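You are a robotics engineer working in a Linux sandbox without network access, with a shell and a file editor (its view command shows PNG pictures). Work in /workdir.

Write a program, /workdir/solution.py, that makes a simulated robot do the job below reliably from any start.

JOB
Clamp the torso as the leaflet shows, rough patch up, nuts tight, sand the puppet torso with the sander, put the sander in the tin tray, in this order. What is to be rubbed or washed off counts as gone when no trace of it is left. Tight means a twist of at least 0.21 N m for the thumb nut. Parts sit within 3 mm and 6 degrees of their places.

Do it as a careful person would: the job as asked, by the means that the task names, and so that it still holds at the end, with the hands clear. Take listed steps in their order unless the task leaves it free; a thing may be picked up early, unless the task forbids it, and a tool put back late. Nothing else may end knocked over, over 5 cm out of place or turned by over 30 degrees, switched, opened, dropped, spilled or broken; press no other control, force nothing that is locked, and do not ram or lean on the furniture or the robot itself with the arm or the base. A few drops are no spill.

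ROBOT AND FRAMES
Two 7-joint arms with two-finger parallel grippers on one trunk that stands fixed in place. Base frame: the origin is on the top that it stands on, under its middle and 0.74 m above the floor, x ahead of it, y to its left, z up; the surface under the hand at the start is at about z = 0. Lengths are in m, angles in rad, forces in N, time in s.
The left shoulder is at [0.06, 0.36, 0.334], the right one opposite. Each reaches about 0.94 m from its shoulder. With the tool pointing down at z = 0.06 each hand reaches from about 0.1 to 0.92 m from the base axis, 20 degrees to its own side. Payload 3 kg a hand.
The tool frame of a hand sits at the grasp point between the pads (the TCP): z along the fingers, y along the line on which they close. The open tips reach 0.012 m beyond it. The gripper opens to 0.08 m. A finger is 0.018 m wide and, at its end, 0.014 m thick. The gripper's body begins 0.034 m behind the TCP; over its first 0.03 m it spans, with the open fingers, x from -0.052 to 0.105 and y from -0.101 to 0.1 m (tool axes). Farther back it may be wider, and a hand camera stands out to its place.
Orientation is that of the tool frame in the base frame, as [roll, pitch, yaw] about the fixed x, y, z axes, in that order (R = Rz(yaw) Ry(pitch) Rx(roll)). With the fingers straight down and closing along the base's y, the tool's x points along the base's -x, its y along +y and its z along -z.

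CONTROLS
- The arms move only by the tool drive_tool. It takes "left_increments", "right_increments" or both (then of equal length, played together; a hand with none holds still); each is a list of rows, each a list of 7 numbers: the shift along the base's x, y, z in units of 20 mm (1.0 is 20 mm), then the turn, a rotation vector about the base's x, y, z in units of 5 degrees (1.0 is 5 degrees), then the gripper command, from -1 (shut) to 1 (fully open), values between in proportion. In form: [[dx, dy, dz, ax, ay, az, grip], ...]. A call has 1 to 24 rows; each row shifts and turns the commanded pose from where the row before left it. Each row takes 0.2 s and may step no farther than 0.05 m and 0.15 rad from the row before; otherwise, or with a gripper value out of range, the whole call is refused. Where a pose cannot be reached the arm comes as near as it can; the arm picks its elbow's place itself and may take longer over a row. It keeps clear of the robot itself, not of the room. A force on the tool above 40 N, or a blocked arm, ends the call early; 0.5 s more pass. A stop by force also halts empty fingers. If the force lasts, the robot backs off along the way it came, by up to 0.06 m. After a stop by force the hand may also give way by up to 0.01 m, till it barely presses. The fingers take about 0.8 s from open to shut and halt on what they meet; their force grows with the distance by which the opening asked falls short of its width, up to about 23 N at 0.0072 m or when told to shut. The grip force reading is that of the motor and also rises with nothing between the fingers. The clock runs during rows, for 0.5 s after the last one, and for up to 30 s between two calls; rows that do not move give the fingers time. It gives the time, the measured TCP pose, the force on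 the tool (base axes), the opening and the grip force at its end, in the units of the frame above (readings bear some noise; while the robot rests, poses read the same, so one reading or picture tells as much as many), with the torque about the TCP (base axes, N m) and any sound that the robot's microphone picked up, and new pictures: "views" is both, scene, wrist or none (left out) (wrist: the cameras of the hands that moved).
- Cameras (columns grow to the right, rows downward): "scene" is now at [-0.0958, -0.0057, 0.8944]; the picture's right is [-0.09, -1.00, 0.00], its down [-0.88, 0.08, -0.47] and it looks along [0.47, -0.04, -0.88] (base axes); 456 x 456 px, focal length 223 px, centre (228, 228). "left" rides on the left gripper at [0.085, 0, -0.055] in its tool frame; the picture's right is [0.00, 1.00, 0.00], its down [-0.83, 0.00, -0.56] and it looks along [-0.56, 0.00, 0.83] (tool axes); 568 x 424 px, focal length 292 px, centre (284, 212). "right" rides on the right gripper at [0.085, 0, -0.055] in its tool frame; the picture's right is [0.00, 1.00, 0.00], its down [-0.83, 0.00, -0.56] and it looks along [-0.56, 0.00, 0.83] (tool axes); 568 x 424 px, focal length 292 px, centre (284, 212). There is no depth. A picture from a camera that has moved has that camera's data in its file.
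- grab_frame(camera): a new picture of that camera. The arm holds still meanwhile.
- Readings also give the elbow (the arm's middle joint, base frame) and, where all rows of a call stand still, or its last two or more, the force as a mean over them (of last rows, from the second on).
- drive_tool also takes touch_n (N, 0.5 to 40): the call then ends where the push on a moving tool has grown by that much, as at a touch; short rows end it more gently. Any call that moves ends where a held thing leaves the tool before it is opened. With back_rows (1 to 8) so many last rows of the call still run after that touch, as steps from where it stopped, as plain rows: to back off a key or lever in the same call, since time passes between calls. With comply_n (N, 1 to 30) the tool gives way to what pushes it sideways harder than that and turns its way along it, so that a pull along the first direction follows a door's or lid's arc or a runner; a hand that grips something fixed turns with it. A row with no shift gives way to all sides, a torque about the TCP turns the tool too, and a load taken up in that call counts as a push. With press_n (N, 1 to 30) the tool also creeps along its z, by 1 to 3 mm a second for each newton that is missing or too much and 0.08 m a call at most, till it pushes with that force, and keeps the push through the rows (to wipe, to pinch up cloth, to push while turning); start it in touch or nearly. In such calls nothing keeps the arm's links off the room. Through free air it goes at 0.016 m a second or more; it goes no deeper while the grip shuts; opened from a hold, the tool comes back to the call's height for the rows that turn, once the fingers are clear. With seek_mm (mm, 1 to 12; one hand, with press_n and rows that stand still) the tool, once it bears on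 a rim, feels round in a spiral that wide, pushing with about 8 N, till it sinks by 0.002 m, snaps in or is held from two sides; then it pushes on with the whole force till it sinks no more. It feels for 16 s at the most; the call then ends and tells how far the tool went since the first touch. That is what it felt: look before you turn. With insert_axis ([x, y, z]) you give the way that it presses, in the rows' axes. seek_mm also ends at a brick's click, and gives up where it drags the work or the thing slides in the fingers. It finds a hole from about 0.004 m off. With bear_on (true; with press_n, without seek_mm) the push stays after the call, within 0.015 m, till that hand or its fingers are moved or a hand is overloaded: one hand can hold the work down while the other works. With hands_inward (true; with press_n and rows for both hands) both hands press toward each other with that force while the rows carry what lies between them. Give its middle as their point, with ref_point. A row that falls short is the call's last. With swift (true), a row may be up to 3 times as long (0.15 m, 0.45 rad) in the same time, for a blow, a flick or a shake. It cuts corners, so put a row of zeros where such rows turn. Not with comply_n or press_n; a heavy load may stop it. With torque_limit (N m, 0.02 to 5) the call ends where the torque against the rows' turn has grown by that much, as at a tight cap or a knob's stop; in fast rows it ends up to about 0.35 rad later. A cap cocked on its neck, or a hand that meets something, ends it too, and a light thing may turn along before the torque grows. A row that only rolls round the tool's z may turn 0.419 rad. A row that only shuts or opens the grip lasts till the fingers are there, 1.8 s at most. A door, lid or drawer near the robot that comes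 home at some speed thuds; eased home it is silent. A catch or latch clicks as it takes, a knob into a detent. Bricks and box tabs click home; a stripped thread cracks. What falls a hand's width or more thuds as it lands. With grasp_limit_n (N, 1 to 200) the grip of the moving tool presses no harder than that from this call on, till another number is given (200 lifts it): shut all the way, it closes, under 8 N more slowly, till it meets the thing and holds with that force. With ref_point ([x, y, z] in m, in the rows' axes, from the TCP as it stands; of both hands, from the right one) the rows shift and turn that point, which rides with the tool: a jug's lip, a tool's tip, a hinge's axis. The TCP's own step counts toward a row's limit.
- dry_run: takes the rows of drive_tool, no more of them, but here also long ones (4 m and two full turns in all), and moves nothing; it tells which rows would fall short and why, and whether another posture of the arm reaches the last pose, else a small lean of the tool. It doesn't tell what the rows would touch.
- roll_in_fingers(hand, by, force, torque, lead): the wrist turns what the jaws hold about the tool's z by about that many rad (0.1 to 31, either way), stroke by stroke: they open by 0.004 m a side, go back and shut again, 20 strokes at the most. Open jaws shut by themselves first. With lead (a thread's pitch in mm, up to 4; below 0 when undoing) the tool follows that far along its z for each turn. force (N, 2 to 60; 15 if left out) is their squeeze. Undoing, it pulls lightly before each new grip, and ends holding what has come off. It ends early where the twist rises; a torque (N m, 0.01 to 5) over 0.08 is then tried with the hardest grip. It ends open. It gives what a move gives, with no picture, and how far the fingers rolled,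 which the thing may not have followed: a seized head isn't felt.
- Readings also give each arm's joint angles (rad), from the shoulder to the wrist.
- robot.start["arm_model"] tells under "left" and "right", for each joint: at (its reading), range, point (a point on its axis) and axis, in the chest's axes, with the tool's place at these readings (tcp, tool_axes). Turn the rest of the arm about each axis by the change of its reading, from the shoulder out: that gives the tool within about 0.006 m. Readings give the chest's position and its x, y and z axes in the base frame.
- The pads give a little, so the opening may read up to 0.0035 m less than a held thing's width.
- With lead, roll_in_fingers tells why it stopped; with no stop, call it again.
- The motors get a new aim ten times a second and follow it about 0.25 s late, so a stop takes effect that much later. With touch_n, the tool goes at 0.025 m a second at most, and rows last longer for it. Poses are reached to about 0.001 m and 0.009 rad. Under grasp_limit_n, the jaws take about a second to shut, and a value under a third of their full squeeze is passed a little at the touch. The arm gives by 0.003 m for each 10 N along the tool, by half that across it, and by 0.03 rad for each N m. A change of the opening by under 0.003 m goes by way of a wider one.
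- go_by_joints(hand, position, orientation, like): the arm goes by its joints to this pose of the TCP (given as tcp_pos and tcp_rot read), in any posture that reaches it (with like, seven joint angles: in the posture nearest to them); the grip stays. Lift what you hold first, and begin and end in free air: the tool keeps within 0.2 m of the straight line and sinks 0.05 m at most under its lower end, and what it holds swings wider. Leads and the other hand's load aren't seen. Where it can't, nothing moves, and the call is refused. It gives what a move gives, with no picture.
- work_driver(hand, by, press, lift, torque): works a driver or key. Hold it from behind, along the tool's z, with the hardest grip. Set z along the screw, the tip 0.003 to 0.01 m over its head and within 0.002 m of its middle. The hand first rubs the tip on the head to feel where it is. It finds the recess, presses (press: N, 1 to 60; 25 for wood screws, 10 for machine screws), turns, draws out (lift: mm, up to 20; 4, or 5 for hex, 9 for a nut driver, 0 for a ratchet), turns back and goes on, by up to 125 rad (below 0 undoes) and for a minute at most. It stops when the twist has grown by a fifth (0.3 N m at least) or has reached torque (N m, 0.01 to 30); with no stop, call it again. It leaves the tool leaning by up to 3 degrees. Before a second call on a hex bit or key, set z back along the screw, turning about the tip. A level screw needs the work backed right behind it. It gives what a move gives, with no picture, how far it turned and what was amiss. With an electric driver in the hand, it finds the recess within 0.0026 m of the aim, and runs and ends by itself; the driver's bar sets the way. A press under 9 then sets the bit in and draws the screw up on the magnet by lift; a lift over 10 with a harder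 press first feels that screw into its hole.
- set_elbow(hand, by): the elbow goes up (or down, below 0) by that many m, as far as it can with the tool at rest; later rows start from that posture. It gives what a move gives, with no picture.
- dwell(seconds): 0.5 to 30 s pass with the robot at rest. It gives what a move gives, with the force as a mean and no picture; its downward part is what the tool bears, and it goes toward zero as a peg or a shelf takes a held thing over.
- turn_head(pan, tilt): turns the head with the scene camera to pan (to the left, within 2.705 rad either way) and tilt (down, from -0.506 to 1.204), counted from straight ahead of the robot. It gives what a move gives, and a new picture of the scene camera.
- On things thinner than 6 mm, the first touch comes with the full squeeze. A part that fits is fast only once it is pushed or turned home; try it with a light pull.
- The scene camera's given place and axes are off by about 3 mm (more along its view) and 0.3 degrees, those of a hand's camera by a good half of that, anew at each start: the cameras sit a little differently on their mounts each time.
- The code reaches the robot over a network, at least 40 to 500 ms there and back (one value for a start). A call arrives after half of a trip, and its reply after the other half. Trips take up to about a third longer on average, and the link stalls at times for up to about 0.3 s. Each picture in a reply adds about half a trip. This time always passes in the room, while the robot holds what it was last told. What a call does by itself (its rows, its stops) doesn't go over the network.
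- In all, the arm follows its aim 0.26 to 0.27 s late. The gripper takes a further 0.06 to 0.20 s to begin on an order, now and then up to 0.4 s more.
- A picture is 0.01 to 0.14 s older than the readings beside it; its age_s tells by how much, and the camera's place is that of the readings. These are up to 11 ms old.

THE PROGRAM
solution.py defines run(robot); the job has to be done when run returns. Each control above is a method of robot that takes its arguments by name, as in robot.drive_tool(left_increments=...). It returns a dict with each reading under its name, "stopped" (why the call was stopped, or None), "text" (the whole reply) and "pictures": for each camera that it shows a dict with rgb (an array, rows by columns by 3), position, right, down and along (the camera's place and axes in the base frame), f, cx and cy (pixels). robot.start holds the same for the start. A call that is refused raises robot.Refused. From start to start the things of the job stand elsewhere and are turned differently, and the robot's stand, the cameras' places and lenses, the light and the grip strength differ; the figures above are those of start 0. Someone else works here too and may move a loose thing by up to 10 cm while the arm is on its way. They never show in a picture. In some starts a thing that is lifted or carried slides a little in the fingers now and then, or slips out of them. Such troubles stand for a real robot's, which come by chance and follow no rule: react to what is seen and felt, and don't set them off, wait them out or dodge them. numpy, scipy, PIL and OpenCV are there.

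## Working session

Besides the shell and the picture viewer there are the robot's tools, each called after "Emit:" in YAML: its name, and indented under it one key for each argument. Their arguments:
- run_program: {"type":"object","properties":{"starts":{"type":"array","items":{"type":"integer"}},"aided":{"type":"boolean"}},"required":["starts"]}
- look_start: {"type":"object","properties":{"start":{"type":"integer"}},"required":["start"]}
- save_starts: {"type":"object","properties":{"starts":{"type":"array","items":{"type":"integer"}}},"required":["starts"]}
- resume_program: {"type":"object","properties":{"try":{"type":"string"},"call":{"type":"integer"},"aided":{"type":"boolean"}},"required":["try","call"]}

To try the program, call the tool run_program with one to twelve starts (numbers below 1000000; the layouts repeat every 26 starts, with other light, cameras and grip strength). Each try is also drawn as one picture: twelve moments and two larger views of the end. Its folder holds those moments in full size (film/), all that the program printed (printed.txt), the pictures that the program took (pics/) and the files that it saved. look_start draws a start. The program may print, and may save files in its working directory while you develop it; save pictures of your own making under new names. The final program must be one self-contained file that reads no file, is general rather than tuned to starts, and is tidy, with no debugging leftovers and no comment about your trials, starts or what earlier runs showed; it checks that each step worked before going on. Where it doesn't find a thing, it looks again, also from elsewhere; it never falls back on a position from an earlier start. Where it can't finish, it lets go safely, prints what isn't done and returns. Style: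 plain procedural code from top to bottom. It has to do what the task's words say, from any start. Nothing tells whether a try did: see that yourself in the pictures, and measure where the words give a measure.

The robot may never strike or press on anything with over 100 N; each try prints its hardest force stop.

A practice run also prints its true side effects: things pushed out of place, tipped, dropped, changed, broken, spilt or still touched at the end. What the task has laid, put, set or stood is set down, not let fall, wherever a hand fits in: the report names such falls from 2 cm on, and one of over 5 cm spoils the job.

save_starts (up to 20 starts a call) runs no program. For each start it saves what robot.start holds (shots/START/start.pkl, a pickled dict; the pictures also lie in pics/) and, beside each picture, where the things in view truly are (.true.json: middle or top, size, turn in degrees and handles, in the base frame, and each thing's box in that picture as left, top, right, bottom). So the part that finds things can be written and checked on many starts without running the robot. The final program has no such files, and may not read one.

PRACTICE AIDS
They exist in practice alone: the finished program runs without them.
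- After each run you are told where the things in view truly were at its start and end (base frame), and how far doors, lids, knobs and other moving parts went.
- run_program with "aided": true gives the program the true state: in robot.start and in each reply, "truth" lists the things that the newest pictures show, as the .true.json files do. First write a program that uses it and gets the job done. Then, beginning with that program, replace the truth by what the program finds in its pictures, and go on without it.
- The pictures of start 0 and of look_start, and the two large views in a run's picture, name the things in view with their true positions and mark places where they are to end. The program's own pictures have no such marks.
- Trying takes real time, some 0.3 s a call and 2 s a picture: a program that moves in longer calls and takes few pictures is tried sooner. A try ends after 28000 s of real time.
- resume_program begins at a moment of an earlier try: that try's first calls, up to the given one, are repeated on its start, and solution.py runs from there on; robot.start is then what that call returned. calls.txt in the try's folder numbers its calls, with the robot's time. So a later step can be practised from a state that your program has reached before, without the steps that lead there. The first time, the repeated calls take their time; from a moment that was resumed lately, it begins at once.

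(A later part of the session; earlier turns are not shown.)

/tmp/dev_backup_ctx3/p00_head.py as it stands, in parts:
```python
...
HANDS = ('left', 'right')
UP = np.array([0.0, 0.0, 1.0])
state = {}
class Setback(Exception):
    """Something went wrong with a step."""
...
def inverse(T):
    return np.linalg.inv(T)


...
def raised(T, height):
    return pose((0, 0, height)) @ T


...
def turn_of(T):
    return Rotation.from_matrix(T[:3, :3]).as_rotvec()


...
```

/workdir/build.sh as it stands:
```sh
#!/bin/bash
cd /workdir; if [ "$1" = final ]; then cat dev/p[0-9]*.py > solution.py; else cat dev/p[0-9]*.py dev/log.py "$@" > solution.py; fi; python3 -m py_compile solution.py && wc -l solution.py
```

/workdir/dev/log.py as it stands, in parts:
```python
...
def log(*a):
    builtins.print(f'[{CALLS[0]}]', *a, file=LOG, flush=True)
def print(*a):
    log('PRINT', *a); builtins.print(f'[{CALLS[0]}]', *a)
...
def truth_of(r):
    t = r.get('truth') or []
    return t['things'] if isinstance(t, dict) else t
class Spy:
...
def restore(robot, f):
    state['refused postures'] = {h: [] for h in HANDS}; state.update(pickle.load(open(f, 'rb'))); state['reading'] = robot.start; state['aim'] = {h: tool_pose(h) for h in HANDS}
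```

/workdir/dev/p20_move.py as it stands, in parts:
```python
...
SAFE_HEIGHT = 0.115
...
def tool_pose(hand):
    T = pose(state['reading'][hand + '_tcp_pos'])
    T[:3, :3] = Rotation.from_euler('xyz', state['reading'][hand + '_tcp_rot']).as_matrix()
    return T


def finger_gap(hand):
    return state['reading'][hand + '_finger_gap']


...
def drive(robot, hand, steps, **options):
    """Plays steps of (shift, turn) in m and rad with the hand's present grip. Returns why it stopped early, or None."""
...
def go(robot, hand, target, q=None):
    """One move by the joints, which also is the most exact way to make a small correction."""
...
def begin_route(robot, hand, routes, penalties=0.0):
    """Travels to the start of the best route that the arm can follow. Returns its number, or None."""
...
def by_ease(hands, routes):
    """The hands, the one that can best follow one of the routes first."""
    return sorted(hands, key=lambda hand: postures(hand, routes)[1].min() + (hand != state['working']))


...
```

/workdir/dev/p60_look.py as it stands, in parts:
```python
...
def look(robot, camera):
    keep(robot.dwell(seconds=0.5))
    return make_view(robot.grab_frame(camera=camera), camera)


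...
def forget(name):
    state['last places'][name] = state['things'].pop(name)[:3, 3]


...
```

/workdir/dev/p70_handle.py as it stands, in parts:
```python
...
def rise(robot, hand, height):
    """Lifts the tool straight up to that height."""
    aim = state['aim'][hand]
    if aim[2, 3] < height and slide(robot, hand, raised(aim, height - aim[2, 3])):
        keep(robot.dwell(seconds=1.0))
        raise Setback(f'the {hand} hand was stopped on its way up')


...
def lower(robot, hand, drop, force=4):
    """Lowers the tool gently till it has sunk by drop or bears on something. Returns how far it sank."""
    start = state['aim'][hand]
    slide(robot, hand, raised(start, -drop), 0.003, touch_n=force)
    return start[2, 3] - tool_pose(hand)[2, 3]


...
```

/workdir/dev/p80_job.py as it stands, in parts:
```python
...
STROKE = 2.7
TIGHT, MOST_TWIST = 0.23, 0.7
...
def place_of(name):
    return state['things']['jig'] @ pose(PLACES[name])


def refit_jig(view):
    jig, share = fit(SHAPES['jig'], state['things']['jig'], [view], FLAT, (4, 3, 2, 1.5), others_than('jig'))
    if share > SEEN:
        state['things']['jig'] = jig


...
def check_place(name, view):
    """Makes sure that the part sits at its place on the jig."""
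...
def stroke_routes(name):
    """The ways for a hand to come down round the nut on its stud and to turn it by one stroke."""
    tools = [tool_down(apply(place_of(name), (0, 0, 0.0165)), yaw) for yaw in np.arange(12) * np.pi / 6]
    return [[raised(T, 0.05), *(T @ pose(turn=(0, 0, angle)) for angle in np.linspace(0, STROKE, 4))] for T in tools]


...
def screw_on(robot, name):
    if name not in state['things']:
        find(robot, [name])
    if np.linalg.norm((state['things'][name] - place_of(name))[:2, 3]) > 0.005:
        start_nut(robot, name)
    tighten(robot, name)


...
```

```bash
cd /workdir && cat dev/p80_job.py dev/log.py
```

```text
# ---------------------------------------------------------------- the steps of the job

# Where the parts belong in the jig's frame.
PLACES = {'cradle': (-0.045, 0, 0.018), 'torso': (0.0047, 0, 0.052), 'bar': (-0.045, 0, 0.0525),
          'first nut': (-0.045, -0.042, 0.0785), 'second nut': (-0.045, 0.042, 0.0785)}
STUD_TOP = 0.092
STROKE = 2.7
TIGHT, MOST_TWIST = 0.23, 0.7
CHEST = (0.025, 0, 0.0234)


def place_of(name):
    return state['things']['jig'] @ pose(PLACES[name])


def refit_jig(view):
    jig, share = fit(SHAPES['jig'], state['things']['jig'], [view], FLAT, (4, 3, 2, 1.5), others_than('jig'))
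    if share > SEEN:
        state['things']['jig'] = jig


def line_up(robot, hand, goal, height):
    """Holds the part exactly that high over its goal on the jig, judging both from the same picture."""
    on_jig = inverse(state['things']['jig']) @ goal
    for number in range(7):
        view = look(robot, hand)
        if not measure_load(hand, view):
            raise Setback('the part is not seen in the fingers as it should be')
        refit_jig(view)
        wanted = raised(state['things']['jig'] @ on_jig, height)
        if is_near(load_pose(hand), wanted, 0.0004 + 0.00015 * number, 0.005 + 0.002 * number):
            return
        if is_near(load_pose(hand), wanted, 0.004, 0.1):
            bring_to(robot, hand, raised(wanted, 0.01))
        bring_to(robot, hand, wanted)
    raise Setback('the part could not be lined up with the jig')


def check_place(name, view):
    """Makes sure that the part sits at its place on the jig."""
    is_nut = kind_of(name) == 'nut'
    freedom = (0.001, 0.001, 0.005, 0, 0, 0.3) if is_nut else (0.003, 0.003, 0.003, 0.05, 0.05, 0.05)
    starts = [state['things'][name] @ flat_pose(0, 0, 0, yaw) for yaw in ((0, 0.35, -0.35) if is_nut else (0,))]
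    T, share = max((fit(shape_of(name), start, [view], freedom, others=others_than(name)) for start in starts), key=lambda result: result[1])
    if share < 0.5:
        forget(name)
        raise Setback(f'the {name} is not seen on the jig')
    state['things'][name] = T
    if not any(is_near(T, goal, 0.0025, 0.6 if is_nut else 0.08) for goal in equivalents(name, place_of(name))):
        raise Setback(f'the {name} does not sit at its place')


def put_on_jig(robot, name):
    """Lays the torso in the cradle, or slides the cradle or the bar down the studs."""
    hand = take(robot, name, equivalents(name, place_of(name)))
    goal = carry(robot, hand, equivalents(name, place_of(name)))
    height = 0.025 if name == 'torso' else STUD_TOP + 0.003 - PLACES[name][2]
    for _ in range(4):
        line_up(robot, hand, goal, height)
        start = tool_pose(hand)[2, 3]
        seat = start - height if name == 'torso' else max(start - height, STUD_TOP - 0.034 + 0.0015)
        end = seat - (0 if name == 'cradle' else 0.003)
        while tool_pose(hand)[2, 3] > seat + 0.0015 and lower(robot, hand, tool_pose(hand)[2, 3] - end) > 0.001:
            pass
        if tool_pose(hand)[2, 3] < seat + 0.007:
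            let_go(robot, hand, goal)
            check_place(name, look(robot, hand))
            return
        rise(robot, hand, start + 0.003)
    raise Setback(f'the {name} does not go down to its place')


def nut_goals(name):
    return [raised(place_of(name), 0.01) @ flat_pose(0, 0, 0, yaw) for yaw in np.arange(12) * np.pi / 6]


def start_nut(robot, name):
    """Feels the nut onto its stud and starts it on the thread."""
    hand = take(robot, name, nut_goals(name))
    goal = carry(robot, hand, nut_goals(name))
    for _ in range(3):
        line_up(robot, hand, goal, STUD_TOP + 0.003 - goal[2, 3])
        drive(robot, hand, [STILL] * 4, press_n=5, seek_mm=3)
        if load_pose(hand)[2, 3] < STUD_TOP - 0.0035:
            drive(robot, hand, [(np.zeros(3), -0.15 * UP)] * 8, press_n=3, torque_limit=0.15)
            let_go(robot, hand, load_pose(hand))
            return
        rise(robot, hand, tool_pose(hand)[2, 3] + 0.008)
    raise Setback(f'the {name} does not go onto its stud')


def stroke_routes(name):
    """The ways for a hand to come down round the nut on its stud and to turn it by one stroke."""
    tools = [tool_down(apply(place_of(name), (0, 0, 0.0165)), yaw) for yaw in np.arange(12) * np.pi / 6]
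    return [[raised(T, 0.05), *(T @ pose(turn=(0, 0, angle)) for angle in np.linspace(0, STROKE, 4))] for T in tools]


def tighten(robot, name):
    """Turns the nut stroke by stroke till three strokes have ended with more twist than the job asks for."""
    hand = by_ease(state['calibrated'] or HANDS, stroke_routes(name))[0]
    number = begin_route(robot, hand, stroke_routes(name))
    if number is None:
        raise Setback(f'the {hand} arm found no way to the {name}')
    set_grip(robot, hand, 0.048)
    refit_jig(look(robot, hand))
    start = stroke_routes(name)[number][1]
    go(robot, hand, raised(start, 0.025))
    if lower(robot, hand, 0.025) < 0.02:
        raise Setback(f'the fingers do not go round the {name}')
    tight_strokes = 0
    for _ in range(24):
        if slide(robot, hand, start):
            raise Setback(f'the open fingers met something at the {name}')
        set_grip(robot, hand, 0)
        if abs(finger_gap(hand) - 0.031) > 0.007:
            forget(name)
            raise Setback(f'the {name} is not on its stud')
        stopped = drive(robot, hand, [(np.zeros(3), -STROKE / 9 * UP)] * 9, press_n=3, torque_limit=MOST_TWIST) or ''
        tight_strokes += 'torque' in stopped or state['reading'][hand + '_ft_torque'][2] > TIGHT
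        set_grip(robot, hand, 0.048)
        if tight_strokes == 3:
            rise(robot, hand, SAFE_HEIGHT + 0.025)
            state['things'][name] = place_of(name)
            check_place(name, look(robot, hand))
            return
    raise Setback(f'the {name} does not get tight')


def screw_on(robot, name):
    if name not in state['things']:
        find(robot, [name])
    if np.linalg.norm((state['things'][name] - place_of(name))[:2, 3]) > 0.005:
        start_nut(robot, name)
    tighten(robot, name)


def sanding_goals():
    return [place_of('torso') @ flat_pose(*CHEST, yaw) for yaw in (np.pi / 2, -np.pi / 2)]


def tray_goals():
    return [state['things']['tray'] @ flat_pose(0, 0, 0.004, yaw) for yaw in np.arange(12) * np.pi / 6]


def patch_shows(view):
    """Whether any dark speck is left on the torso's chest."""
    x, y = np.meshgrid(np.arange(0, 50, 0.5), np.arange(-29, 29, 0.5), indexing='ij')
    half = np.interp(x, *np.array(TORSO_STATIONS).T)
    z = 0.6 * half * np.maximum(0, 1 - np.abs(y / half) ** 3) ** (1 / 3)
    pixels = project(view, apply(state['things']['torso'], np.stack([x, y, z], -1) / 1000))
    chest = cv2.GaussianBlur(sample(view['tones'], pixels).mean(2), (0, 0), 1.5)
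    dips = np.minimum(ndimage.grey_closing(chest, (17, 1)), ndimage.grey_closing(chest, (1, 17))) - chest
    state['dips'] = np.percentile(dips[10:-10, 10:-10], [90, 99, 100])
    return np.count_nonzero(dips[10:-10, 10:-10] > 0.03) > 10


def sand(robot):
    """Strokes the chest lengthwise with light pressure till the patch is gone, and then some more."""
    hand = take(robot, 'sander', sanding_goals(), tray_goals())
    goal = carry(robot, hand, sanding_goals())
    measure_load(hand, look(robot, hand))
    stroke, clean_looks = 0.0075 * place_of('torso')[:3, 0], 0
    for _ in range(12):
        bring_to(robot, hand, raised(goal, 0.008))
        if not 0.002 < lower(robot, hand, 0.015, 2) < 0.014:
            raise Setback('the sander does not meet the chest where it should')
        drive(robot, hand, [STILL] * 2, press_n=6)
        drive(robot, hand, [(way * stroke, np.zeros(3)) for way in (1, 1, -1, -1, -1, -1, 1, 1) * 3], press_n=6)
        rise(robot, hand, tool_pose(hand)[2, 3] + 0.09)
        go(robot, hand, state['aim'][hand] @ pose((-0.03, 0, 0)))
        view = look(robot, hand)
        measure_load(hand, view)
        clean_looks = 0 if patch_shows(view) else clean_looks + 1
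        if clean_looks == 3:
            return
    raise Setback('the rough patch still shows')


def put_sander_away(robot):
    if 'tray' not in state['things']:
        find(robot, ['tray'])
    for hand, (name, in_hand) in list(state['held'].items()):
        if rate_goals(hand, name, [inverse(in_hand)], tray_goals())[0] > 8:
            set_aside(robot, hand, [tray_goals()])
    hand = next(iter(state['held'])) if state['held'] else take(robot, 'sander', tray_goals())
    for _ in range(4):
        goal = carry(robot, hand, tray_goals())
        view = look(robot, hand)
        measure_load(hand, view)
        if look_again('tray', view):
            break
        if 'tray' not in state['things']:
            find(robot, ['tray'])
    else:
        raise Setback('the tray is not found under the sander')
    set_down(robot, hand, min(tray_goals(), key=lambda T: gap_between(T, goal)[1]))
    if not look_again('sander', look(robot, hand)):
        raise Setback('the sander is not seen in the tray')


def find_everything(robot):
    survey_room(robot)
    choose_resting_postures()
    find(robot, ['jig', 'cradle', 'bar', 'sander', 'tray', 'torso', 'rest', 'first nut', 'second nut'])


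def park_both(robot):
    for hand in HANDS:
        park(robot, hand)


STEPS = [('find the things', find_everything),
         ('put the cradle on the studs', put_on_jig, 'cradle'),
         ('lay the torso in the cradle', put_on_jig, 'torso'),
         ('put the bar over the torso', put_on_jig, 'bar'),
         ('screw the first nut on', screw_on, 'first nut'),
         ('screw the second nut on', screw_on, 'second nut'),
         ('retighten the first nut', screw_on, 'first nut'),
         ('retighten the second nut', screw_on, 'second nut'),
         ('sand the rough patch', sand),
         ('put the sander in the tray', put_sander_away),
         ('take the hands clear', park_both)]


def carry_out(robot, title, step, *arguments, attempts=10):
    """Does one step, trying again after a setback. Returns whether it is done."""
    for attempt in range(attempts):
        try:
            if attempt:
                clear_hands(robot)
            step(robot, *arguments)
            return True
        except (Setback, robot.Refused) as setback:
            print(f'Setback in "{title}": {setback}')
    return False


def run(robot):
    state.update({'arm_model': robot.start['arm_model'], 'reading': robot.start, 'edges': None, 'leaflet': None,
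                  'things': {}, 'held': {}, 'last places': {}, 'failed grasps': [], 'calibrated': set(), 'working': 'left',
                  'opening': dict.fromkeys(HANDS, 0.08), 'resting': dict.fromkeys(HANDS, FOLDED),
                  'refused postures': {hand: [] for hand in HANDS},
                  'camera_error': dict.fromkeys((*HANDS, 'scene'), np.eye(4)), 'random': np.random.default_rng(0)})
    state['aim'] = {hand: tool_pose(hand) for hand in HANDS}
    for number, step in enumerate(STEPS):
        if not carry_out(robot, *step):
            if not carry_out(robot, 'set down what is held', clear_hands):
                carry_out(robot, 'let go', let_go_on_the_spot, attempts=1)
            print('Not done: ' + '; '.join(title for title, *_ in STEPS[number:]))
            return
    print('The torso is clamped and sanded, and the sander is in the tray.')


# ---- development logging
import pickle, time, traceback, builtins
np.set_printoptions(precision=1, suppress=True, linewidth=200)
LOG = open('log.txt', 'w'); CALLS = [0]; NV = [0]; SETBACKS = []
def log(*a):
    builtins.print(f'[{CALLS[0]}]', *a, file=LOG, flush=True)
def print(*a):
    log('PRINT', *a); builtins.print(f'[{CALLS[0]}]', *a)
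def show(T): return f'{T[:3,3]*1000} r{np.degrees(turn_of(T))}'
def truth_of(r):
    t = r.get('truth') or []
    return t['things'] if isinstance(t, dict) else t
class Spy:
    def __init__(self, robot): self.robot = robot; self.start = robot.start; self.Refused = robot.Refused
    def __getattr__(self, name):
        def call(**kw):
            try: r = getattr(self.robot, name)(**kw); CALLS[0] += 1
            except self.Refused as e:
                log('REFUSED', name, e); raise
            if name == 'grab_frame':
                NV[0] += 1; c = kw['camera']
                pickle.dump({'pic': r['pictures'][c], 'truth': r.get('truth'), 'r': {k: v for k, v in state['reading'].items() if k not in ('pictures', 'text', 'truth')},
                             'hand': c, 'state': {k: state[k] for k in ('things', 'held', 'camera_error', 'edges', 'leaflet')}}, open(f'v{NV[0]:03d}.pkl', 'wb'))
                state['truth'] = truth_of(r); log(f'v{NV[0]:03d}', c)
            else:
                h = kw.get('hand') or ('left' if 'left_increments' in kw else 'right' if 'right_increments' in kw else None)
                t = r['text'].split('\n'); i = [k for k, l in enumerate(t) if l.startswith('head pan')]
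                extra = ' / '.join(l for l in t[i[0] + 1:] if 'mean force' not in l and 'stops so far' not in l)[:260].replace('the force on the tool changed by as much as was asked', 'TOUCH').split('; the commanded pose')[0] if i else ''
                opts = {k: v for k, v in kw.items() if k in ('touch_n', 'press_n', 'seek_mm', 'by', 'torque', 'torque_limit', 'comply_n')}
                if h and (name != 'go_by_joints' or extra.strip() or np.abs(np.array(r[h + '_joint angles']) - kw['like']).max() > 0.35 or r[h + '_tcp_pos'][2] < 0.125): log(' ', name[:5], h[0], opts or '', np.array(r[h + '_tcp_pos']) * 1000, 'F', np.array(r[h + '_force']), 'gap', round(r[h + '_finger_gap'] * 1000, 1), *(['tq', r[h + '_ft_torque'][2], 'grip', r[h + '_gripper_force']] if 'torque_limit' in kw else []), extra, f"UNLIKE {np.array(r[h + '_joint angles'])} {np.array(kw['like'])}" if 'like' in kw and np.abs(np.array(r[h + '_joint angles']) - kw['like']).max() > 0.35 else '')
                elif extra.strip(): log(' ', name, extra)
            return r
        return call
def wrap(name, describe):
    f = globals()[name]
    def g(*a, **k):
        r = f(*a, **k); log(name, describe(r, *a, **k)); return r
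    globals()[name] = g
TRUE = {'cradle': 'waist cradle', 'bar': 'clamp bar', 'torso': 'puppet torso', 'nut': 'thumb nut', 'sander': 'sander', 'tray': 'tin tray', 'rest': 'torso rest'}
def versus(name, T):
    L = [t for t in state.get('truth') or [] if t['name'] == TRUE.get(kind_of(name))]
    if T is None or not L: return ''
    c = apply(T, (shape_of(name)['vertices'].min(0) + shape_of(name)['vertices'].max(0)) / 2)
    t = min(L, key=lambda t: np.linalg.norm(t['centre'] - c))
    return f"err {(c - t['centre']) * 1000} yaw {np.degrees(yaw_of(T)):.0f}/{t['yaw']} tilt {np.degrees(np.arccos(min(1, T[2, 2]))):.0f}/{t['tilt']}"
_search = search
def search(name, view, expected=None):
    r = _search(name, view, expected)
    if r[0] > 0.4 or expected is not None: log('search', name, round(float(r[0]), 2), '' if r[1] is None else show(r[1]), versus(name, r[1]) if expected is not None else '')
    return r
_fit = fit; SH = [0]
def fit(*a, **k):
    r = _fit(*a, **k); SH[0] = round(float(r[1]), 2); SH.append(SH[0]); return r
_ml = measure_load
def measure_load(hand, view):
    name, H = state['held'][hand]; del SH[1:]; ok = _ml(hand, view); H2 = state['held'][hand][1]
    log('load', name, ok, len(SH) - 1, max(SH[1:], default=0), 'moved', show(H2 @ inverse(H)), versus(name, load_pose(hand))); return ok
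wrap('best_grasp', lambda r, name, g, *a: f'{name} n={len(g[0])} cost {r[0]:.1f} {r[1]}')
wrap('calibrate', lambda r, robot, hand: f"{hand} {SH[0]} jig {show(state['things']['jig'])} cam {show(state['camera_error'][hand])}")
wrap('patch_shows', lambda r, v: f"{r} {state['dips'] * 1000}")
wrap('refit_jig', lambda r, v: f"{SH[0]} {show(state['things']['jig'])}")
_cp = check_place
def check_place(name, view):
    del SH[1:]
    try: _cp(name, view)
    finally:
        if name in state['things']: log('check', name, max(SH[1:]), show(inverse(state['things']['jig']) @ state['things'][name]), versus(name, state['things'][name]))
_co = carry_out
def carry_out(robot, title, step, *a, **k):
    log('=====', title, 't', state['reading']['time_s'], 'cpu', round(time.process_time()))
    pickle.dump({k: v for k, v in state.items() if k != 'reading'}, open(f'state{CALLS[0]}.pk', 'wb'))
    return _co(robot, title, step, *a, **k)
_run = run
def run(robot):
    try: _run(Spy(robot))
    except Exception: print(traceback.format_exc())
def restore(robot, f):
    state['refused postures'] = {h: [] for h in HANDS}; state.update(pickle.load(open(f, 'rb'))); state['reading'] = robot.start; state['aim'] = {h: tool_pose(h) for h in HANDS}
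```

```bash
cd /workdir && ls runs | tail -30; cat dev/r4.py; cat dev/offlib.py dev/devlib.py | head -120; grep -n "=====" runs/040_start9/log.txt; ls runs/040_start9/*.pk
```

```text
028_start1
028_start2
028_start3
028_start4
028_start5
028_start6
029_start2
030_start2
031_start2
032_start2
033_start2
034_start3
035_start10
035_start11
035_start12
035_start2
035_start3
035_start4
035_start6
035_start7
035_start8
035_start9
036_start9
037_start6
038_start6
039_start6
040_start12
040_start2
040_start7
040_start9
def run(robot):
    robot = Spy(robot)
    restore(robot, '/workdir/runs/035_start6/state199.pk'); hand = 'right'; state['opening'][hand] = 0.046
    np.set_printoptions(precision=2, suppress=True)
    P = builtins.print
    drive(robot, hand, [(np.zeros(3), 2.7 / 7 * UP)] * 7)
    T = tool_pose(hand)
    def yaw():
        t = truth_of(robot.grab_frame(camera=hand)); return [(x['yaw'] % 360, x['centre'][2]) for x in t if x['name'] == 'thumb nut' and x['centre'][2] > 0.05]
    def tq(n=5):
        v = [state['reading'][hand + '_ft_torque'][2]] + [keep(robot.dwell(seconds=0.5))[hand + '_ft_torque'][2] for _ in range(n)]
        return np.array(v)
    set_grip(robot, hand, 0); P(yaw())
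    drive(robot, hand, [(np.zeros(3), -0.15 * UP)] * 4)
    for k in range(16):
        drive(robot, hand, [(np.zeros(3), -0.03 * UP)] * 4); v = tq()
        P(round(turn_of(inverse(T) @ tool_pose(hand))[2], 2), v, round(v.mean(), 2), yaw())
    for k in range(4):
        set_grip(robot, hand, 0.046); drive(robot, hand, [(np.zeros(3), 2.1 / 7 * UP)] * 7); set_grip(robot, hand, 0)
        drive(robot, hand, [(np.zeros(3), -2.1 / 7 * UP)] * 7); v = tq(); P('fast', v, round(v.mean(), 2), yaw())
    set_grip(robot, hand, 0.046); P(yaw())
TT=pickle.load(open('dev/TT.pk','rb'))
TRUE={'cradle':'waist cradle','bar':'clamp bar','torso':'puppet torso','nut':'thumb nut','sander':'sander','tray':'tin tray'}
def true_poses(truth,name):
    out=[]
    for t in truth:
        if t['name']==TRUE[name.split()[-1]]:
            z=t['centre'][2] if name=='torso' else t['foot_top_z'][0]
            out.append(flat_pose(t['centre'][0],t['centre'][1],z,np.radians(t['yaw']+(30 if 'nut' in name else 0))))
    return out
def show(T): return f'{T[:3,3]*1000} rot {np.degrees(turn_of(T))}'
def layout(s):
    st=pickle.load(open(f'shots/{s}/start.pkl','rb'))
    state.update(arm_model=st['arm_model'],reading=st,opening={h:0.08 for h in HANDS},held={},things={},**{'failed grasps':[],'refused postures':{h:[] for h in HANDS}},working='left',random=np.random.default_rng(0),resting={h:FOLDED for h in HANDS})
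    L=[t for t in TT[s] if t['name']=='leaflet'][0]
    F=flat_pose(L['centre'][0],L['centre'][1],0,np.radians(L['yaw']))@pose((0,-0.0965,0))
    state['leaflet']=F
    state['edges']=[(apply(F,(0,0.195,0)),-F[:3,1]),(apply(F,(0.54,0,0)),-F[:3,0])]
    choose_resting_postures()
    return st
def restore(f):
    """state as it was at a saved view"""
    d=os.path.dirname(f); s=sorted(glob.glob(d+'/state*.pk'),key=lambda x:int(x.split('state')[-1][:-3]))[-1]
    state['refused postures']={h:[] for h in HANDS}; state.update(pickle.load(open(s,'rb'))); v=load(f); state.update(pickle.load(open(f,'rb'))['state']); return v
import pickle, glob, time, json, os
from PIL import Image
np.set_printoptions(precision=4,suppress=True,linewidth=170)
state['camera_error']={c:np.eye(4) for c in ('left','right','scene')}
def load(f):
    d=pickle.load(open(f,'rb')); state['reading']=d['r']; c=d['hand']
    v=make_view({'pictures':{c:d['pic']}},c); t=d.get('truth'); v['truth']=t['things'] if isinstance(t,dict) else t; v['name']=f
    return v
def true_pose(v,name,near=None,z=0):
    L=[t for t in v['truth'] if t['name']==name]
    if near is not None: L.sort(key=lambda t:np.linalg.norm(np.array(t['centre'][:2])-near[:2]))
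    t=L[0]; return flat_pose(t['centre'][0],t['centre'][1],z,np.radians(t['yaw']))
def overlay(v,items,size=300,zoom=None,others=()):
    pts=[]
    for shape,T in items:
        e,a=outline(shape,T,v,others,spacing=2.5); pts.append(project(v,apply(T,edge_points(shape,e,a))))
    P=np.vstack(pts)
    if len(P)==0: return np.zeros((size,size,3),'u1')
    c=(P.min(0)+P.max(0))/2; z=zoom or size/(np.ptp(P,axis=0).max()+24)
    M=np.array([[-z,0,size/2+z*c[0]],[0,-z,size/2+z*c[1]]])
    im=cv2.warpAffine(v['rgb'],M,(size,size),flags=cv2.INTER_CUBIC)
    for p in P@M[:,:2].T+M[:,2]: cv2.circle(im,tuple(int(round(x*8)) for x in p),6,(0,255,255),-1,cv2.LINE_AA,3)
    return im
def sheet(ims,cols,out='v/a.png'):
    ims=list(ims)
    while len(ims)%cols: ims.append(0*ims[0])
    Image.fromarray(np.vstack([np.hstack(ims[i:i+cols]) for i in range(0,len(ims),cols)])).save(out)
def measure(build,dims,T,views,free=(1,1,0,0,0,1),cam=False,reaches=(6,4,3,2,1.5,1.5,1.2),fixed=()):
    keys=[k for k in dims if k not in fixed]; dims=dict(dims); c=views[0]['camera']
    for reach in reaches:
        shape=build(**dims); M=[]
        for v in views:
            e,a=outline(shape,T,v,spacing=2.5)
            if len(e): M.append((v,e,a,*match_edges(shape,T,v,e,a,reach)))
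        def res(x):
            s=build(**{**dims,**{k:dims[k]+d for k,d in zip(keys,x[12:])}}) if np.any(x[12:]) else shape
            P=T@pose(x[:3]/1000*free[:3],x[3:6]/100*free[3:]); E=pose(x[6:9]/1000*cam,x[9:12]/300*cam)
            return np.concatenate([((project(v,apply(P,edge_points(s,e,a)),camera_pose(v)@E)-px)*n).sum(1) for v,e,a,px,n,_ in M])
        n=12+len(keys); r=res(np.zeros(n)); J=np.stack([(res(1e-3*s)-r)/1e-3 for s in np.eye(n)],1); cl=np.concatenate([m[5] for m in M]); x=np.zeros(n)
        for _ in range(6):
            w=cl/(1+((r+J@x)/(0.35*reach))**2)**2; x=np.linalg.solve(J.T@(J*w[:,None])+0.3*np.eye(n),-J.T@(w*r))
        T=T@pose(x[:3]/1000*free[:3],x[3:6]/100*free[3:]); state['camera_error'][c]=state['camera_error'][c]@pose(x[6:9]/1000*cam,x[9:12]/300*cam)
        for k,d in zip(keys,x[12:]): dims[k]+=d
    r=r+J@x
    print({k:round(float(v),2) for k,v in dims.items()},'pose',T[:3,3],np.degrees(turn_of(T)),'med',np.median(np.abs(r)).round(2),'share',np.mean(np.abs(r)<1).round(2))
    return dims,T
1:[0] ===== find the things t 0.0 cpu 1
18:[14] ===== put the cradle on the studs t 20.3 cpu 15
69:[75] ===== lay the torso in the cradle t 113.3 cpu 22
104:[108] ===== put the bar over the torso t 157.7 cpu 29
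135:[140] ===== screw the first nut on t 196.1 cpu 32
363:[360] ===== screw the second nut on t 763.5 cpu 68
475:[476] ===== retighten the first nut t 1046.8 cpu 73
500:[504] ===== retighten the second nut t 1107.0 cpu 74
541:[547] ===== sand the rough patch t 1212.2 cpu 76
592:[612] ===== put the sander in the tray t 1309.7 cpu 84
602:[622] ===== take the hands clear t 1324.2 cpu 85
runs/040_start9/state0.pk
runs/040_start9/state108.pk
runs/040_start9/state14.pk
runs/040_start9/state140.pk
runs/040_start9/state360.pk
runs/040_start9/state476.pk
runs/040_start9/state504.pk
runs/040_start9/state547.pk
runs/040_start9/state612.pk
runs/040_start9/state622.pk
runs/040_start9/state75.pk
```

View /workdir/start0/pics/000_scene.png

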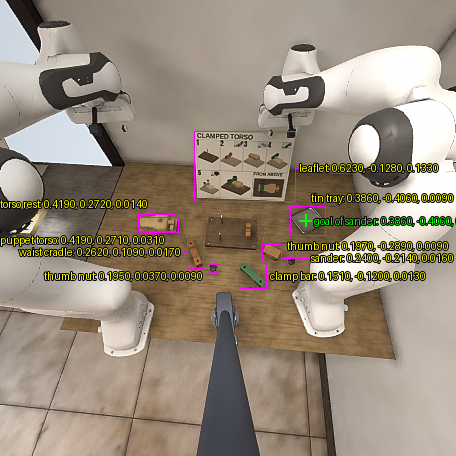

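```bash
cd /workdir && sed -n 363,500p runs/040_start9/log.txt | cut -c1-210
```

```text
[360] ===== screw the second nut on t 763.5 cpu 68
[360] best_grasp second nut n=6 cost 1.2 left
[363]   drive l  [126.  -79.6 149. ] F [0.8 0.2 0. ] gap 47.9  
[365] v045 left
[365] search second nut 0.96 [129.4 -80.8   0. ] r[ 0.  0. 58.] err [-0.6  0.2 -0.5] yaw 58/-151.0 tilt 0/0
[366]   go_by l  [128.9 -81.1  58.7] F [0.7 0.4 0. ] gap 47.9  UNLIKE [ 0.9  0.3  0.4  2.5 -0.5  0.3 -2.5] [ 0.5  0.1  0.9  2.6 -0.1  0.5 -2.7]
[368] v046 left
[369]   drive l {'touch_n': 6} [129.1 -80.2  14.1] F [ 0.3 -0.1  0.1] gap 47.9  
[370]   go_by l  [129.9 -81.3  14.1] F [-0.3  0.1  0. ] gap 47.9  
[371]   drive l  [129.9 -81.2  14. ] F [-0.4  0.4  0.3] gap 31.3  
[372]   drive l  [129.9 -80.4 133.3] F [ 0.   1.  -0.5] gap 31.3  
[374] v047 left
[374] load second nut True 0 0 moved [0. 0. 0.] r[-0.  0.  0.] err [-0.2  0.4  0.4] yaw 60/-151.0 tilt 0/0
[377] v048 left
[377] load second nut True 0 0 moved [0. 0. 0.] r[-0.  0.  0.] err [-0.1  0.7 -0.3] yaw 81/-130.0 tilt 0/0
[377] refit_jig 0.87 [349.1 -54.3   0. ] r[ -0.   -0.  -99.4]
[378]   go_by l  [397.7 -17.3 109.1] F [ 0.2 -0.9 -0.5] gap 31.3  
[380] v049 left
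[380] load second nut True 0 0 moved [0. 0. 0.] r[-0.  0.  0.] err [-0.7  0.9  0.6] yaw 81/-130.0 tilt 0/0
[380] refit_jig 0.8 [348.8 -54.5   0. ] r[ -0.   -0.  -99.3]
[381]   drive l {'press_n': 5, 'seek_mm': 3} [398.1 -16.8  99.7] F [-0.5 -0.2  0.4] gap 31.3 stopped in row 4 (left hand): it sank and bears again, or is held from two sides 
[382]   drive l {'press_n': 3, 'torque_limit': 0.15} [398.5 -16.5  99.8] F [-1.1  0.9  0.9] gap 31.3 tq 0.0 grip 24.8  
[383]   drive l  [398.4 -16.6  99.8] F [ 0.  -0.7 -0.3] gap 44.9  
[384]   drive l  [399.5 -16.8 159.7] F [ 0.6  1.4 -0.4] gap 44.9  
[389]   drive l  [396.8 -16.9 145.1] F [ 0.9  0.2 -0.2] gap 48.0  
[391] v050 left
[391] refit_jig 0.95 [349.1 -54.5   0. ] r[ -0.   -0.  -99.2]
[392]   go_by l  [397.6 -16.1 120.4] F [ 0.6 -0.3 -0.1] gap 48.0  
[393]   drive l {'touch_n': 4} [397.7 -16.3  95. ] F [ 0.4 -0.1 -0.1] gap 48.0  
[394]   drive l  [397.6 -16.4  95.2] F [ 0.1 -0.3  0.2] gap 48.0  
[395]   drive l  [398.2 -16.3  95.4] F [ 1.8 -0.7  0.9] gap 31.0  
[396]   drive l {'press_n': 3, 'torque_limit': 0.7} [398.7 -17.6  95. ] F [ 0.9 -2.4  3.9] gap 31.0 tq 0.05 grip 24.9  
[397]   drive l  [398.7 -17.6  95. ] F [-0.4  0.2 -0.7] gap 48.2  
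[398]   drive l  [398.5 -16.4  92.3] F [-0.3  0.  -1. ] gap 48.2  
[399]   drive l  [398.4 -16.5  92.3] F [-0.5  0.5  0. ] gap 31.1  
[400]   drive l {'press_n': 3, 'torque_limit': 0.7} [398.6 -17.6  92. ] F [ 2.8 -2.7  2.5] gap 31.1 tq 0.01 grip 25.0  
[401]   drive l  [398.6 -17.6  91.9] F [-0.2 -0.2  0.1] gap 48.2  
[402]   drive l  [398.3 -17.   92.3] F [ 0.6 -0.6  0.4] gap 48.2  
[403]   drive l  [398.4 -17.   92.2] F [ 0.7  0.5 -0.3] gap 31.0  
[404]   drive l {'press_n': 3, 'torque_limit': 0.7} [398.1 -17.3  91.7] F [ 2.5 -2.   0.2] gap 31.0 tq 0.02 grip 24.9  
[405]   drive l  [398.1 -17.3  91.6] F [ 0.2 -0.3 -0.1] gap 48.1  
[406]   drive l  [398.  -16.1  93.7] F [-0.1  0.6  0.2] gap 48.1  
[407]   drive l  [398.2 -16.1  93.8] F [ 2.2 -0.9  1.5] gap 31.0  
[408]   drive l {'press_n': 3, 'torque_limit': 0.7} [398.6 -18.1  93.2] F [ 2.5 -6.8  3.5] gap 31.0 tq -0.05 grip 24.8  
[409]   drive l  [398.6 -18.1  93.2] F [ 0.  -0.5 -0.8] gap 47.9  
[410]   drive l  [397.9 -14.1  94.1] F [ 0.3 -0.6  0. ] gap 47.9  
[411]   drive l  [398.2 -13.9  94.3] F [2.4 0.6 0. ] gap 30.9  
[412]   drive l {'press_n': 3, 'torque_limit': 0.7} [399.7 -20.   93.6] F [  8.3 -18.1   0.3] gap 30.9 tq -0.02 grip 24.5  
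[413]   drive l  [399.8 -20.   93.5] F [-0.2 -0.5  0.8] gap 48.0  
[414]   drive l  [395.8 -12.   93.3] F [ 0.7 -0.9 -1. ] gap 48.0  
[415]   drive l  [398.2 -11.9  93.5] F [ 7.8 -0.6  0.6] gap 31.2  
[416]   drive l {'press_n': 3, 'torque_limit': 0.7} [398.4 -17.6  92.6] F [ 10.5 -17.4   3. ] gap 31.1 tq 0.03 grip 24.6  
[417]   drive l  [398.4 -17.7  92.6] F [-0.2  0.5 -0.3] gap 48.0  
[418]   drive l  [394.9 -11.2  91.3] F [ 0.2  0.4 -0.6] gap 48.0  
[419]   drive l  [398.1 -11.   92.1] F [ 8.4  0.  -0.9] gap 31.1  
[420]   drive l {'press_n': 3, 'torque_limit': 0.7} [397.9 -16.1  91.6] F [  8.7 -13.5   2.2] gap 31.1 tq 0.01 grip 25.2  
[421]   drive l  [397.9 -16.2  91.6] F [-1.3  0.8 -0.2] gap 48.2  
[422]   drive l  [395.4 -10.4  90.8] F [ 0.8 -0.5  0. ] gap 48.2  
[423]   drive l  [398.1 -10.3  91.2] F [ 6.9 -0.4  0.2] gap 31.2  
[424]   drive l {'press_n': 3, 'torque_limit': 0.7} [398.2 -16.5  91. ] F [  8.6 -13.2   3.8] gap 31.2 tq -0.06 grip 24.9  
[425]   drive l  [398.2 -16.6  90.9] F [-0.4  0.2 -0.9] gap 48.1  
[426]   drive l  [394.5 -10.4  92.2] F [-1.6  0.5  0.8] gap 48.1  
[427]   drive l  [398.2 -10.3  92.7] F [8.6 0.1 0.2] gap 30.7  
[428]   drive l {'press_n': 3, 'torque_limit': 0.7} [398.  -16.5  91.9] F [  8.2 -15.    4.8] gap 30.7 tq 0.0 grip 25.3  
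[429]   drive l  [398.  -16.6  91.9] F [-0.6 -0.7  0. ] gap 47.7  
[430]   drive l  [395.3 -11.   90.4] F [ 0.3 -0.2 -0.5] gap 47.7  
[431]   drive l  [398.2 -10.6  91. ] F [7.9 1.2 1.1] gap 31.0  
[432]   drive l {'press_n': 3, 'torque_limit': 0.7} [397.8 -16.1  90.5] F [  8.5 -13.9   2.7] gap 30.9 tq 0.0 grip 25.0  
[433]   drive l  [397.8 -16.2  90.5] F [ 0.3 -1.1  0. ] gap 48.2  
[434]   drive l  [395.6 -10.9  92.8] F [0.2 0.1 0.5] gap 48.2  
[435]   drive l  [398.3 -10.7  93.1] F [ 6.4 -0.7  0. ] gap 31.0  
[436]   drive l {'press_n': 3, 'torque_limit': 0.7} [398.1 -16.9  92.3] F [  7.3 -14.5   4.1] gap 31.0 tq -0.01 grip 25.2  
[437]   drive l  [398.1 -16.9  92.2] F [-0.2  0.8  0. ] gap 47.7  
[438]   drive l  [396.3 -10.7  92.2] F [-0.2  0.7 -0.8] gap 47.7  
[439]   drive l  [398.3 -10.3  91.3] F [ 4.8  1.3 -1.1] gap 31.1  
[440]   drive l {'press_n': 3, 'torque_limit': 0.7} [397.9 -16.2  90.5] F [  8.4 -15.2   2.1] gap 30.5 tq 0.02 grip 25.2  
[441]   drive l  [397.8 -16.2  90.4] F [ 0.1 -0.1  0. ] gap 47.6  
[442]   drive l  [395.4 -10.6  91.9] F [0.1 0.9 0. ] gap 47.6  
[443]   drive l  [398.  -10.7  92.3] F [5.6 2.5 1.5] gap 30.9  
[444]   drive l {'press_n': 3, 'torque_limit': 0.7} [398.1 -16.5  91.7] F [  7.9 -14.3   4.3] gap 30.9 tq 0.14 grip 25.3  
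[445]   drive l  [398.1 -16.5  91.6] F [-0.2  0.7 -1. ] gap 48.0  
[446]   drive l  [395.9 -11.1  90.3] F [-0.2  1.1  2.2] gap 48.0  
[447]   drive l  [398.2 -11.5  90.8] F [ 8.1 -1.2  0.8] gap 30.8  
[448]   drive l {'press_n': 3, 'torque_limit': 0.7} [395.7 -15.6  89.8] F [0.  0.4 0.1] gap 31.0 tq 0.25 grip 25.0 stopped in row 8 (left hand): the force on the tool passed its limit at 40 N (the readings are 
[449]   drive l  [395.6 -15.6  89.8] F [ 0.3 -0.6 -0.2] gap 47.6  
[450]   drive l  [397.7 -17.7  94.8] F [0.9 0.2 0.7] gap 47.6  
[451]   drive l  [398.5 -17.6  95.3] F [ 3.2 -0.5  0.2] gap 30.7  
[452]   drive l {'press_n': 3, 'torque_limit': 0.7} [398.  -17.   95.1] F [0.6 4.3 4.1] gap 31.0 tq 0.15 grip 24.8  
[453]   drive l  [398.  -17.   95.1] F [-1.2  0.4 -0.5] gap 48.1  
[454]   drive l  [397.8 -17.7  94.2] F [-0.6  0.9  0.1] gap 48.1  
[455]   drive l  [398.1 -17.6  94.3] F [ 0.4 -0.1  0. ] gap 31.2  
[456]   drive l {'press_n': 3, 'torque_limit': 0.7} [398.2 -16.7  91.3] F [0.9 3.1 3.8] gap 30.9 tq 0.1 grip 24.9  
[457]   drive l  [398.  -17.7  91.3] F [-0.2 -0.1 -0.3] gap 48.0  
[458]   drive l  [397.2 -17.1  95. ] F [-0.1  0.4  0.1] gap 48.0  
[459]   drive l  [398.3 -17.1  95.4] F [ 3.  -0.5 -0.3] gap 30.9  
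[460]   drive l {'press_n': 3, 'torque_limit': 0.7} [398.3 -16.8  95.3] F [1.2 3.2 2.3] gap 31.0 tq 0.24 grip 24.8  
[461]   drive l  [397.1 -17.8  94.1] F [ 0.2  0.4 -0.4] gap 48.0  
[462]   drive l  [397.2 -17.4  95.3] F [ 0.1  0.  -0.5] gap 48.0  
[463]   drive l  [398.2 -17.3  95.2] F [ 2.6  0.  -0.6] gap 30.8  
[464]   drive l {'press_n': 3, 'torque_limit': 0.7} [398.3 -17.3  95.3] F [0.7 1.5 2.4] gap 30.8 tq 0.18 grip 24.7  
[465]   drive l  [397.1 -17.3  94.4] F [-0.1  0.2  0.6] gap 47.7  
[466]   drive l  [397.3 -17.7  94.7] F [-0.6 -0.2 -0.5] gap 47.7  
[467]   drive l  [398.2 -17.6  94.8] F [2.8 0.6 0.1] gap 30.9  
[468]   drive l {'press_n': 3, 'torque_limit': 0.7} [398.4 -17.4  95.1] F [1.4 1.1 2.9] gap 30.8 tq 0.23 grip 25.1  
[469]   drive l  [398.4 -17.4  95.1] F [-0.2  0.7  0.2] gap 47.6  
[470]   drive l  [397.9 -17.8  93.8] F [ 0.  -0.1  0.3] gap 47.6  
[471]   drive l  [398.4 -18.1  94.1] F [ 2.8 -0.8 -0.5] gap 31.2  
[472]   drive l {'press_n': 3, 'torque_limit': 0.7} [398.  -16.9  91.2] F [2.9 2.8 3.2] gap 31.1 tq 0.26 grip 24.6  
[473]   drive l  [398.  -16.9  91.1] F [ 0.2  0.4 -0.4] gap 48.0  
[474]   drive l  [396.8 -19.2 138.9] F [-0.5 -0.4 -0.5] gap 48.0  
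[476] v051 left
[476] check second nut 0.97 [-44.6  42.4  78.5] r[ 0.   0.  29.3] err [ 0.  -0.2  1. ] yaw -70/-159.0 tilt 0/0
[476] ===== retighten the first nut t 1046.8 cpu 73
[481]   drive l  [314.2  -3.  144.8] F [-0.3 -0.7 -0.1] gap 48.0  
[483] v052 left
[483] refit_jig 0.94 [349.  -54.3   0. ] r[ -0.   -0.  -99.2]
[484]   go_by l  [314.2  -3.2 120.4] F [ 0.5 -0.5 -0.4] gap 48.0  
[485]   drive l {'touch_n': 4} [315.1  -3.3  95.3] F [ 0.4 -0.3 -0.3] gap 48.0  
[486]   drive l  [315.2  -3.3  95.2] F [ 0.1 -0.7  0.4] gap 48.0  
[487]   drive l  [315.4  -3.3  95.2] F [1.1 0.  1.3] gap 30.8  
[488]   drive l {'press_n': 3, 'torque_limit': 0.7} [315.4  -3.6  95. ] F [ 0.1 -1.3  3.5] gap 30.7 tq 0.29 grip 24.9  
[489]   drive l  [315.4  -3.7  95. ] F [0.4 0.1 0.3] gap 47.7  
[490]   drive l  [315.4  -2.8  94.4] F [ 0.2  0.7 -0.4] gap 47.7  
[491]   drive l  [315.5  -2.8  94.4] F [ 0.9 -0.1  0.9] gap 30.9  
[492]   drive l {'press_n': 3, 'torque_limit': 0.7} [315.   -2.6  91.4] F [0.7 3.9 1. ] gap 30.9 tq 0.22 grip 24.5  
[493]   drive l  [314.7  -3.3  91.3] F [ 0.3 -0.6 -0.5] gap 47.9  
[494]   drive l  [314.8  -2.9  95.2] F [-0.2  0.4  0.8] gap 47.9  
[495]   drive l  [315.3  -2.9  95.2] F [2.1 0.2 1.6] gap 30.8  
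[496]   drive l {'press_n': 3, 'torque_limit': 0.7} [314.8  -2.7  94.9] F [ 0.2 -0.4  0. ] gap 30.8 tq 0.34 grip 25.0  
[497]   drive l  [314.8  -2.7  94.8] F [-0.3  0.1  0.7] gap 47.9  
[498]   drive l  [315.1  -2.5  94.5] F [0.2 0.3 0.6] gap 47.9  
[499]   drive l  [315.4  -2.6  94.5] F [ 1.6 -0.2  0.3] gap 31.0  
[500]   drive l {'press_n': 3, 'torque_limit': 0.7} [315.5  -3.7  92.9] F [-0.5  1.7  4.2] gap 30.9 tq 0.27 grip 25.0  
[501]   drive l  [315.6  -2.7  91.7] F [-0.2  0.5 -0.1] gap 48.2  
[502]   drive l  [316.   -3.  139.3] F [0.4 0.  0.2] gap 48.2  
[504] v053 left
[504] check first nut 0.94 [-44.9 -41.9  78.7] r[ 0.   0.  -7.3] err [-0.2 -0.3  1.2] yaw -107/43.0 tilt 0/0
[504] ===== retighten the second nut t 1107.0 cpu 74
```

```bash
cd /workdir && python3 - <<'EOF'
import re
s=open('dev/p80_job.py').read()
a=s.index('def tighten(robot, name):'); b=s.index('def screw_on(robot, name):')
new='''def roll(robot, hand, angle, **options):
    """Turns the upright tool on the spot, clockwise as seen from above. Returns whether the twist stopped it."""
    count = int(abs(angle) / 0.3) + 1
    stopped = drive(robot, hand, [(np.zeros(3), -angle / count * UP)] * count, **options)
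    if stopped and 'torque' not in stopped:
        raise Setback(f'the {hand} hand met something while it turned')
    return bool(stopped)


def tighten(robot, name):
    """Turns the nut stroke by stroke till three strokes in a row have met more twist than the job asks for."""
    hand = by_ease(state['calibrated'] or HANDS, stroke_routes(name))[0]
    number = begin_route(robot, hand, stroke_routes(name))
    if number is None:
        raise Setback(f'the {hand} arm found no way to the {name}')
    set_grip(robot, hand, 0.048)
    refit_jig(look(robot, hand))
    start = stroke_routes(name)[number][1]
    go(robot, hand, raised(start, 0.025))
    if lower(robot, hand, 0.025) < 0.02:
        raise Setback(f'the fingers do not go round the {name}')
    go(robot, hand, start)

    def turned():
        return (turn_of(inverse(start) @ tool_pose(hand))[2] + 1) % (2 * np.pi) - 1

    tight_strokes = 0
    for _ in range(26):
        set_grip(robot, hand, 0)
        if abs(finger_gap(hand) - 0.031) > 0.007:
            forget(name)
            raise Setback(f'the {name} is not on its stud')
        tight_strokes = tight_strokes + 1 if roll(robot, hand, STROKE, torque_limit=TIGHT) else 0
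        if tight_strokes:
            roll(robot, hand, min(1.2, STROKE - turned()), torque_limit=MOST_TWIST)
        set_grip(robot, hand, 0.048)
        if tight_strokes == 3:
            state['aim'][hand] = tool_pose(hand)
            rise(robot, hand, SAFE_HEIGHT + 0.025)
            state['things'][name] = place_of(name)
            check_place(name, look(robot, hand))
            return
        roll(robot, hand, -turned())
    raise Setback(f'the {name} does not get tight')


'''
s=s[:a]+new+s[b:]
s=s.replace("TIGHT, MOST_TWIST = 0.23, 0.7","TIGHT, MOST_TWIST = 0.26, 0.7")
open('dev/p80_job.py','w').write(s)
EOF
cat > dev/r5.py <<'EOF'
_sg = set_grip
def run(robot):
    global set_grip
    robot = Spy(robot)
    restore(robot, '/workdir/runs/040_start9/state476.pk'); hand = 'left'; state['opening'][hand] = 0.045
    state['things']['second nut'] = raised(place_of('second nut'), 0.007)
    def sg(robot, hand, opening):
        _sg(robot, hand, opening)
        if opening > 0 and state.get('ts'):
            t = truth_of(robot.robot.grab_frame(camera=hand)); log('nuts', [(x['yaw'] % 360, x['centre'][2]) for x in t if x['name'] == 'thumb nut' and x['centre'][2] > 0.05])
    set_grip = sg
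    global roll
    _r = roll
    def rl(*a, **k):
        r = _r(*a, **k)
        if r: state['ts'] = 1
        return r
    roll = rl
    try:
        for n in ('second nut', 'first nut', 'second nut'): log('=====', n); tighten(robot, n)
    except Exception: print(traceback.format_exc())
EOF
./build.sh dev/r5.py
```

```text
1551 solution.py
```

Emit:
resume_program:
  try: "040_start9"
  call: 384
  aided: true

```text
start 9: the program ran to its end; ended at 888 s after 111 calls; force stops 37, the hardest at 58 N; side effects: none; picture: runs/041_start9/film.png
truly, at the start (base frame, m): waist cradle middle [0.384, 0.132, 0.017], turned 45.0 degrees; puppet torso middle [0.504, 0.254, 0.032], turned -91.0 degrees; clamp bar middle [0.292, -0.247, 0.013], turned 57.0 degrees; thumb nut middle [0.13, -0.081, 0.009], turned -151.0 degrees; thumb nut middle [0.226, -0.376, 0.009], turned 154.0 degrees; sander middle [0.431, -0.257, 0.016], turned -29.0 degrees; jig tray top [0.421, -0.409, 0.004], turned -138.0 degrees; torso rest middle [0.517, 0.235, 0.014], turned -81.0 degrees; leaflet middle [0.625, -0.13, 0.133], turned -99.0 degrees; tin tray middle [0.421, -0.409, 0.009], turned -138.0 degrees
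truly, at the end (base frame, m): waist cradle middle [0.35, -0.075, 0.031], turned 96.0 degrees; puppet torso middle [0.347, -0.062, 0.065], turned -101.0 degrees; clamp bar middle [0.357, -0.01, 0.062], turned 81.0 degrees; thumb nut middle [0.398, -0.017, 0.083], turned -87.0 degrees; thumb nut middle [0.412, 0.176, 0.009], turned 111.0 degrees; sander middle [0.431, -0.257, 0.016], turned -29.0 degrees; jig tray top [0.421, -0.409, 0.004], turned -138.0 degrees; leaflet middle [0.625, -0.13, 0.133], turned -99.0 degrees; torso rest middle [0.517, 0.236, 0.014], turned -81.0 degrees; tin tray middle [0.421, -0.409, 0.009], turned -138.0 degrees
[108] Traceback (most recent call last):
  File "solution.py", line 1550, in run
    for n in ('second nut', 'first nut', 'second nut'): log('=====', n); tighten(robot, n)
                                                                         ~~~~~~~^^^^^^^^^^
  File "solution.py", line 1322, in tighten
    check_place(name, look(robot, hand))
    ~~~~~~~~~~~^^^^^^^^^^^^^^^^^^^^^^^^^
  File "solution.py", line 1517, in check_place
    try: _cp(name, view)
         ~~~^^^^^^^^^^^^
  File "solution.py", line 1234, in check_place
    raise Setback(f'the {name} does not sit at its place')
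<run_path>.Setback: the second nut does not sit at its place
```

```bash
cd /workdir && cat > dev/r5.py <<'EOF'
_sg = set_grip
def set_grip(robot, hand, opening):
    _sg(robot, hand, opening)
    if opening > 0 and state.pop('ts', 0):
        t = truth_of(robot.grab_frame(camera=hand)); log('nuts', [(x['yaw'] % 360, x['centre'][2]) for x in t if x['name'] == 'thumb nut' and x['centre'][2] > 0.05])
_r = roll
def roll(robot, hand, angle, **k):
    a = tool_pose(hand); r = _r(robot, hand, angle, **k)
    if r: state['ts'] = 1; log('   turned', round(turn_of(inverse(a) @ tool_pose(hand))[2], 2))
    return r
EOF
./build.sh dev/r5.py
```

```text
1540 solution.py
```

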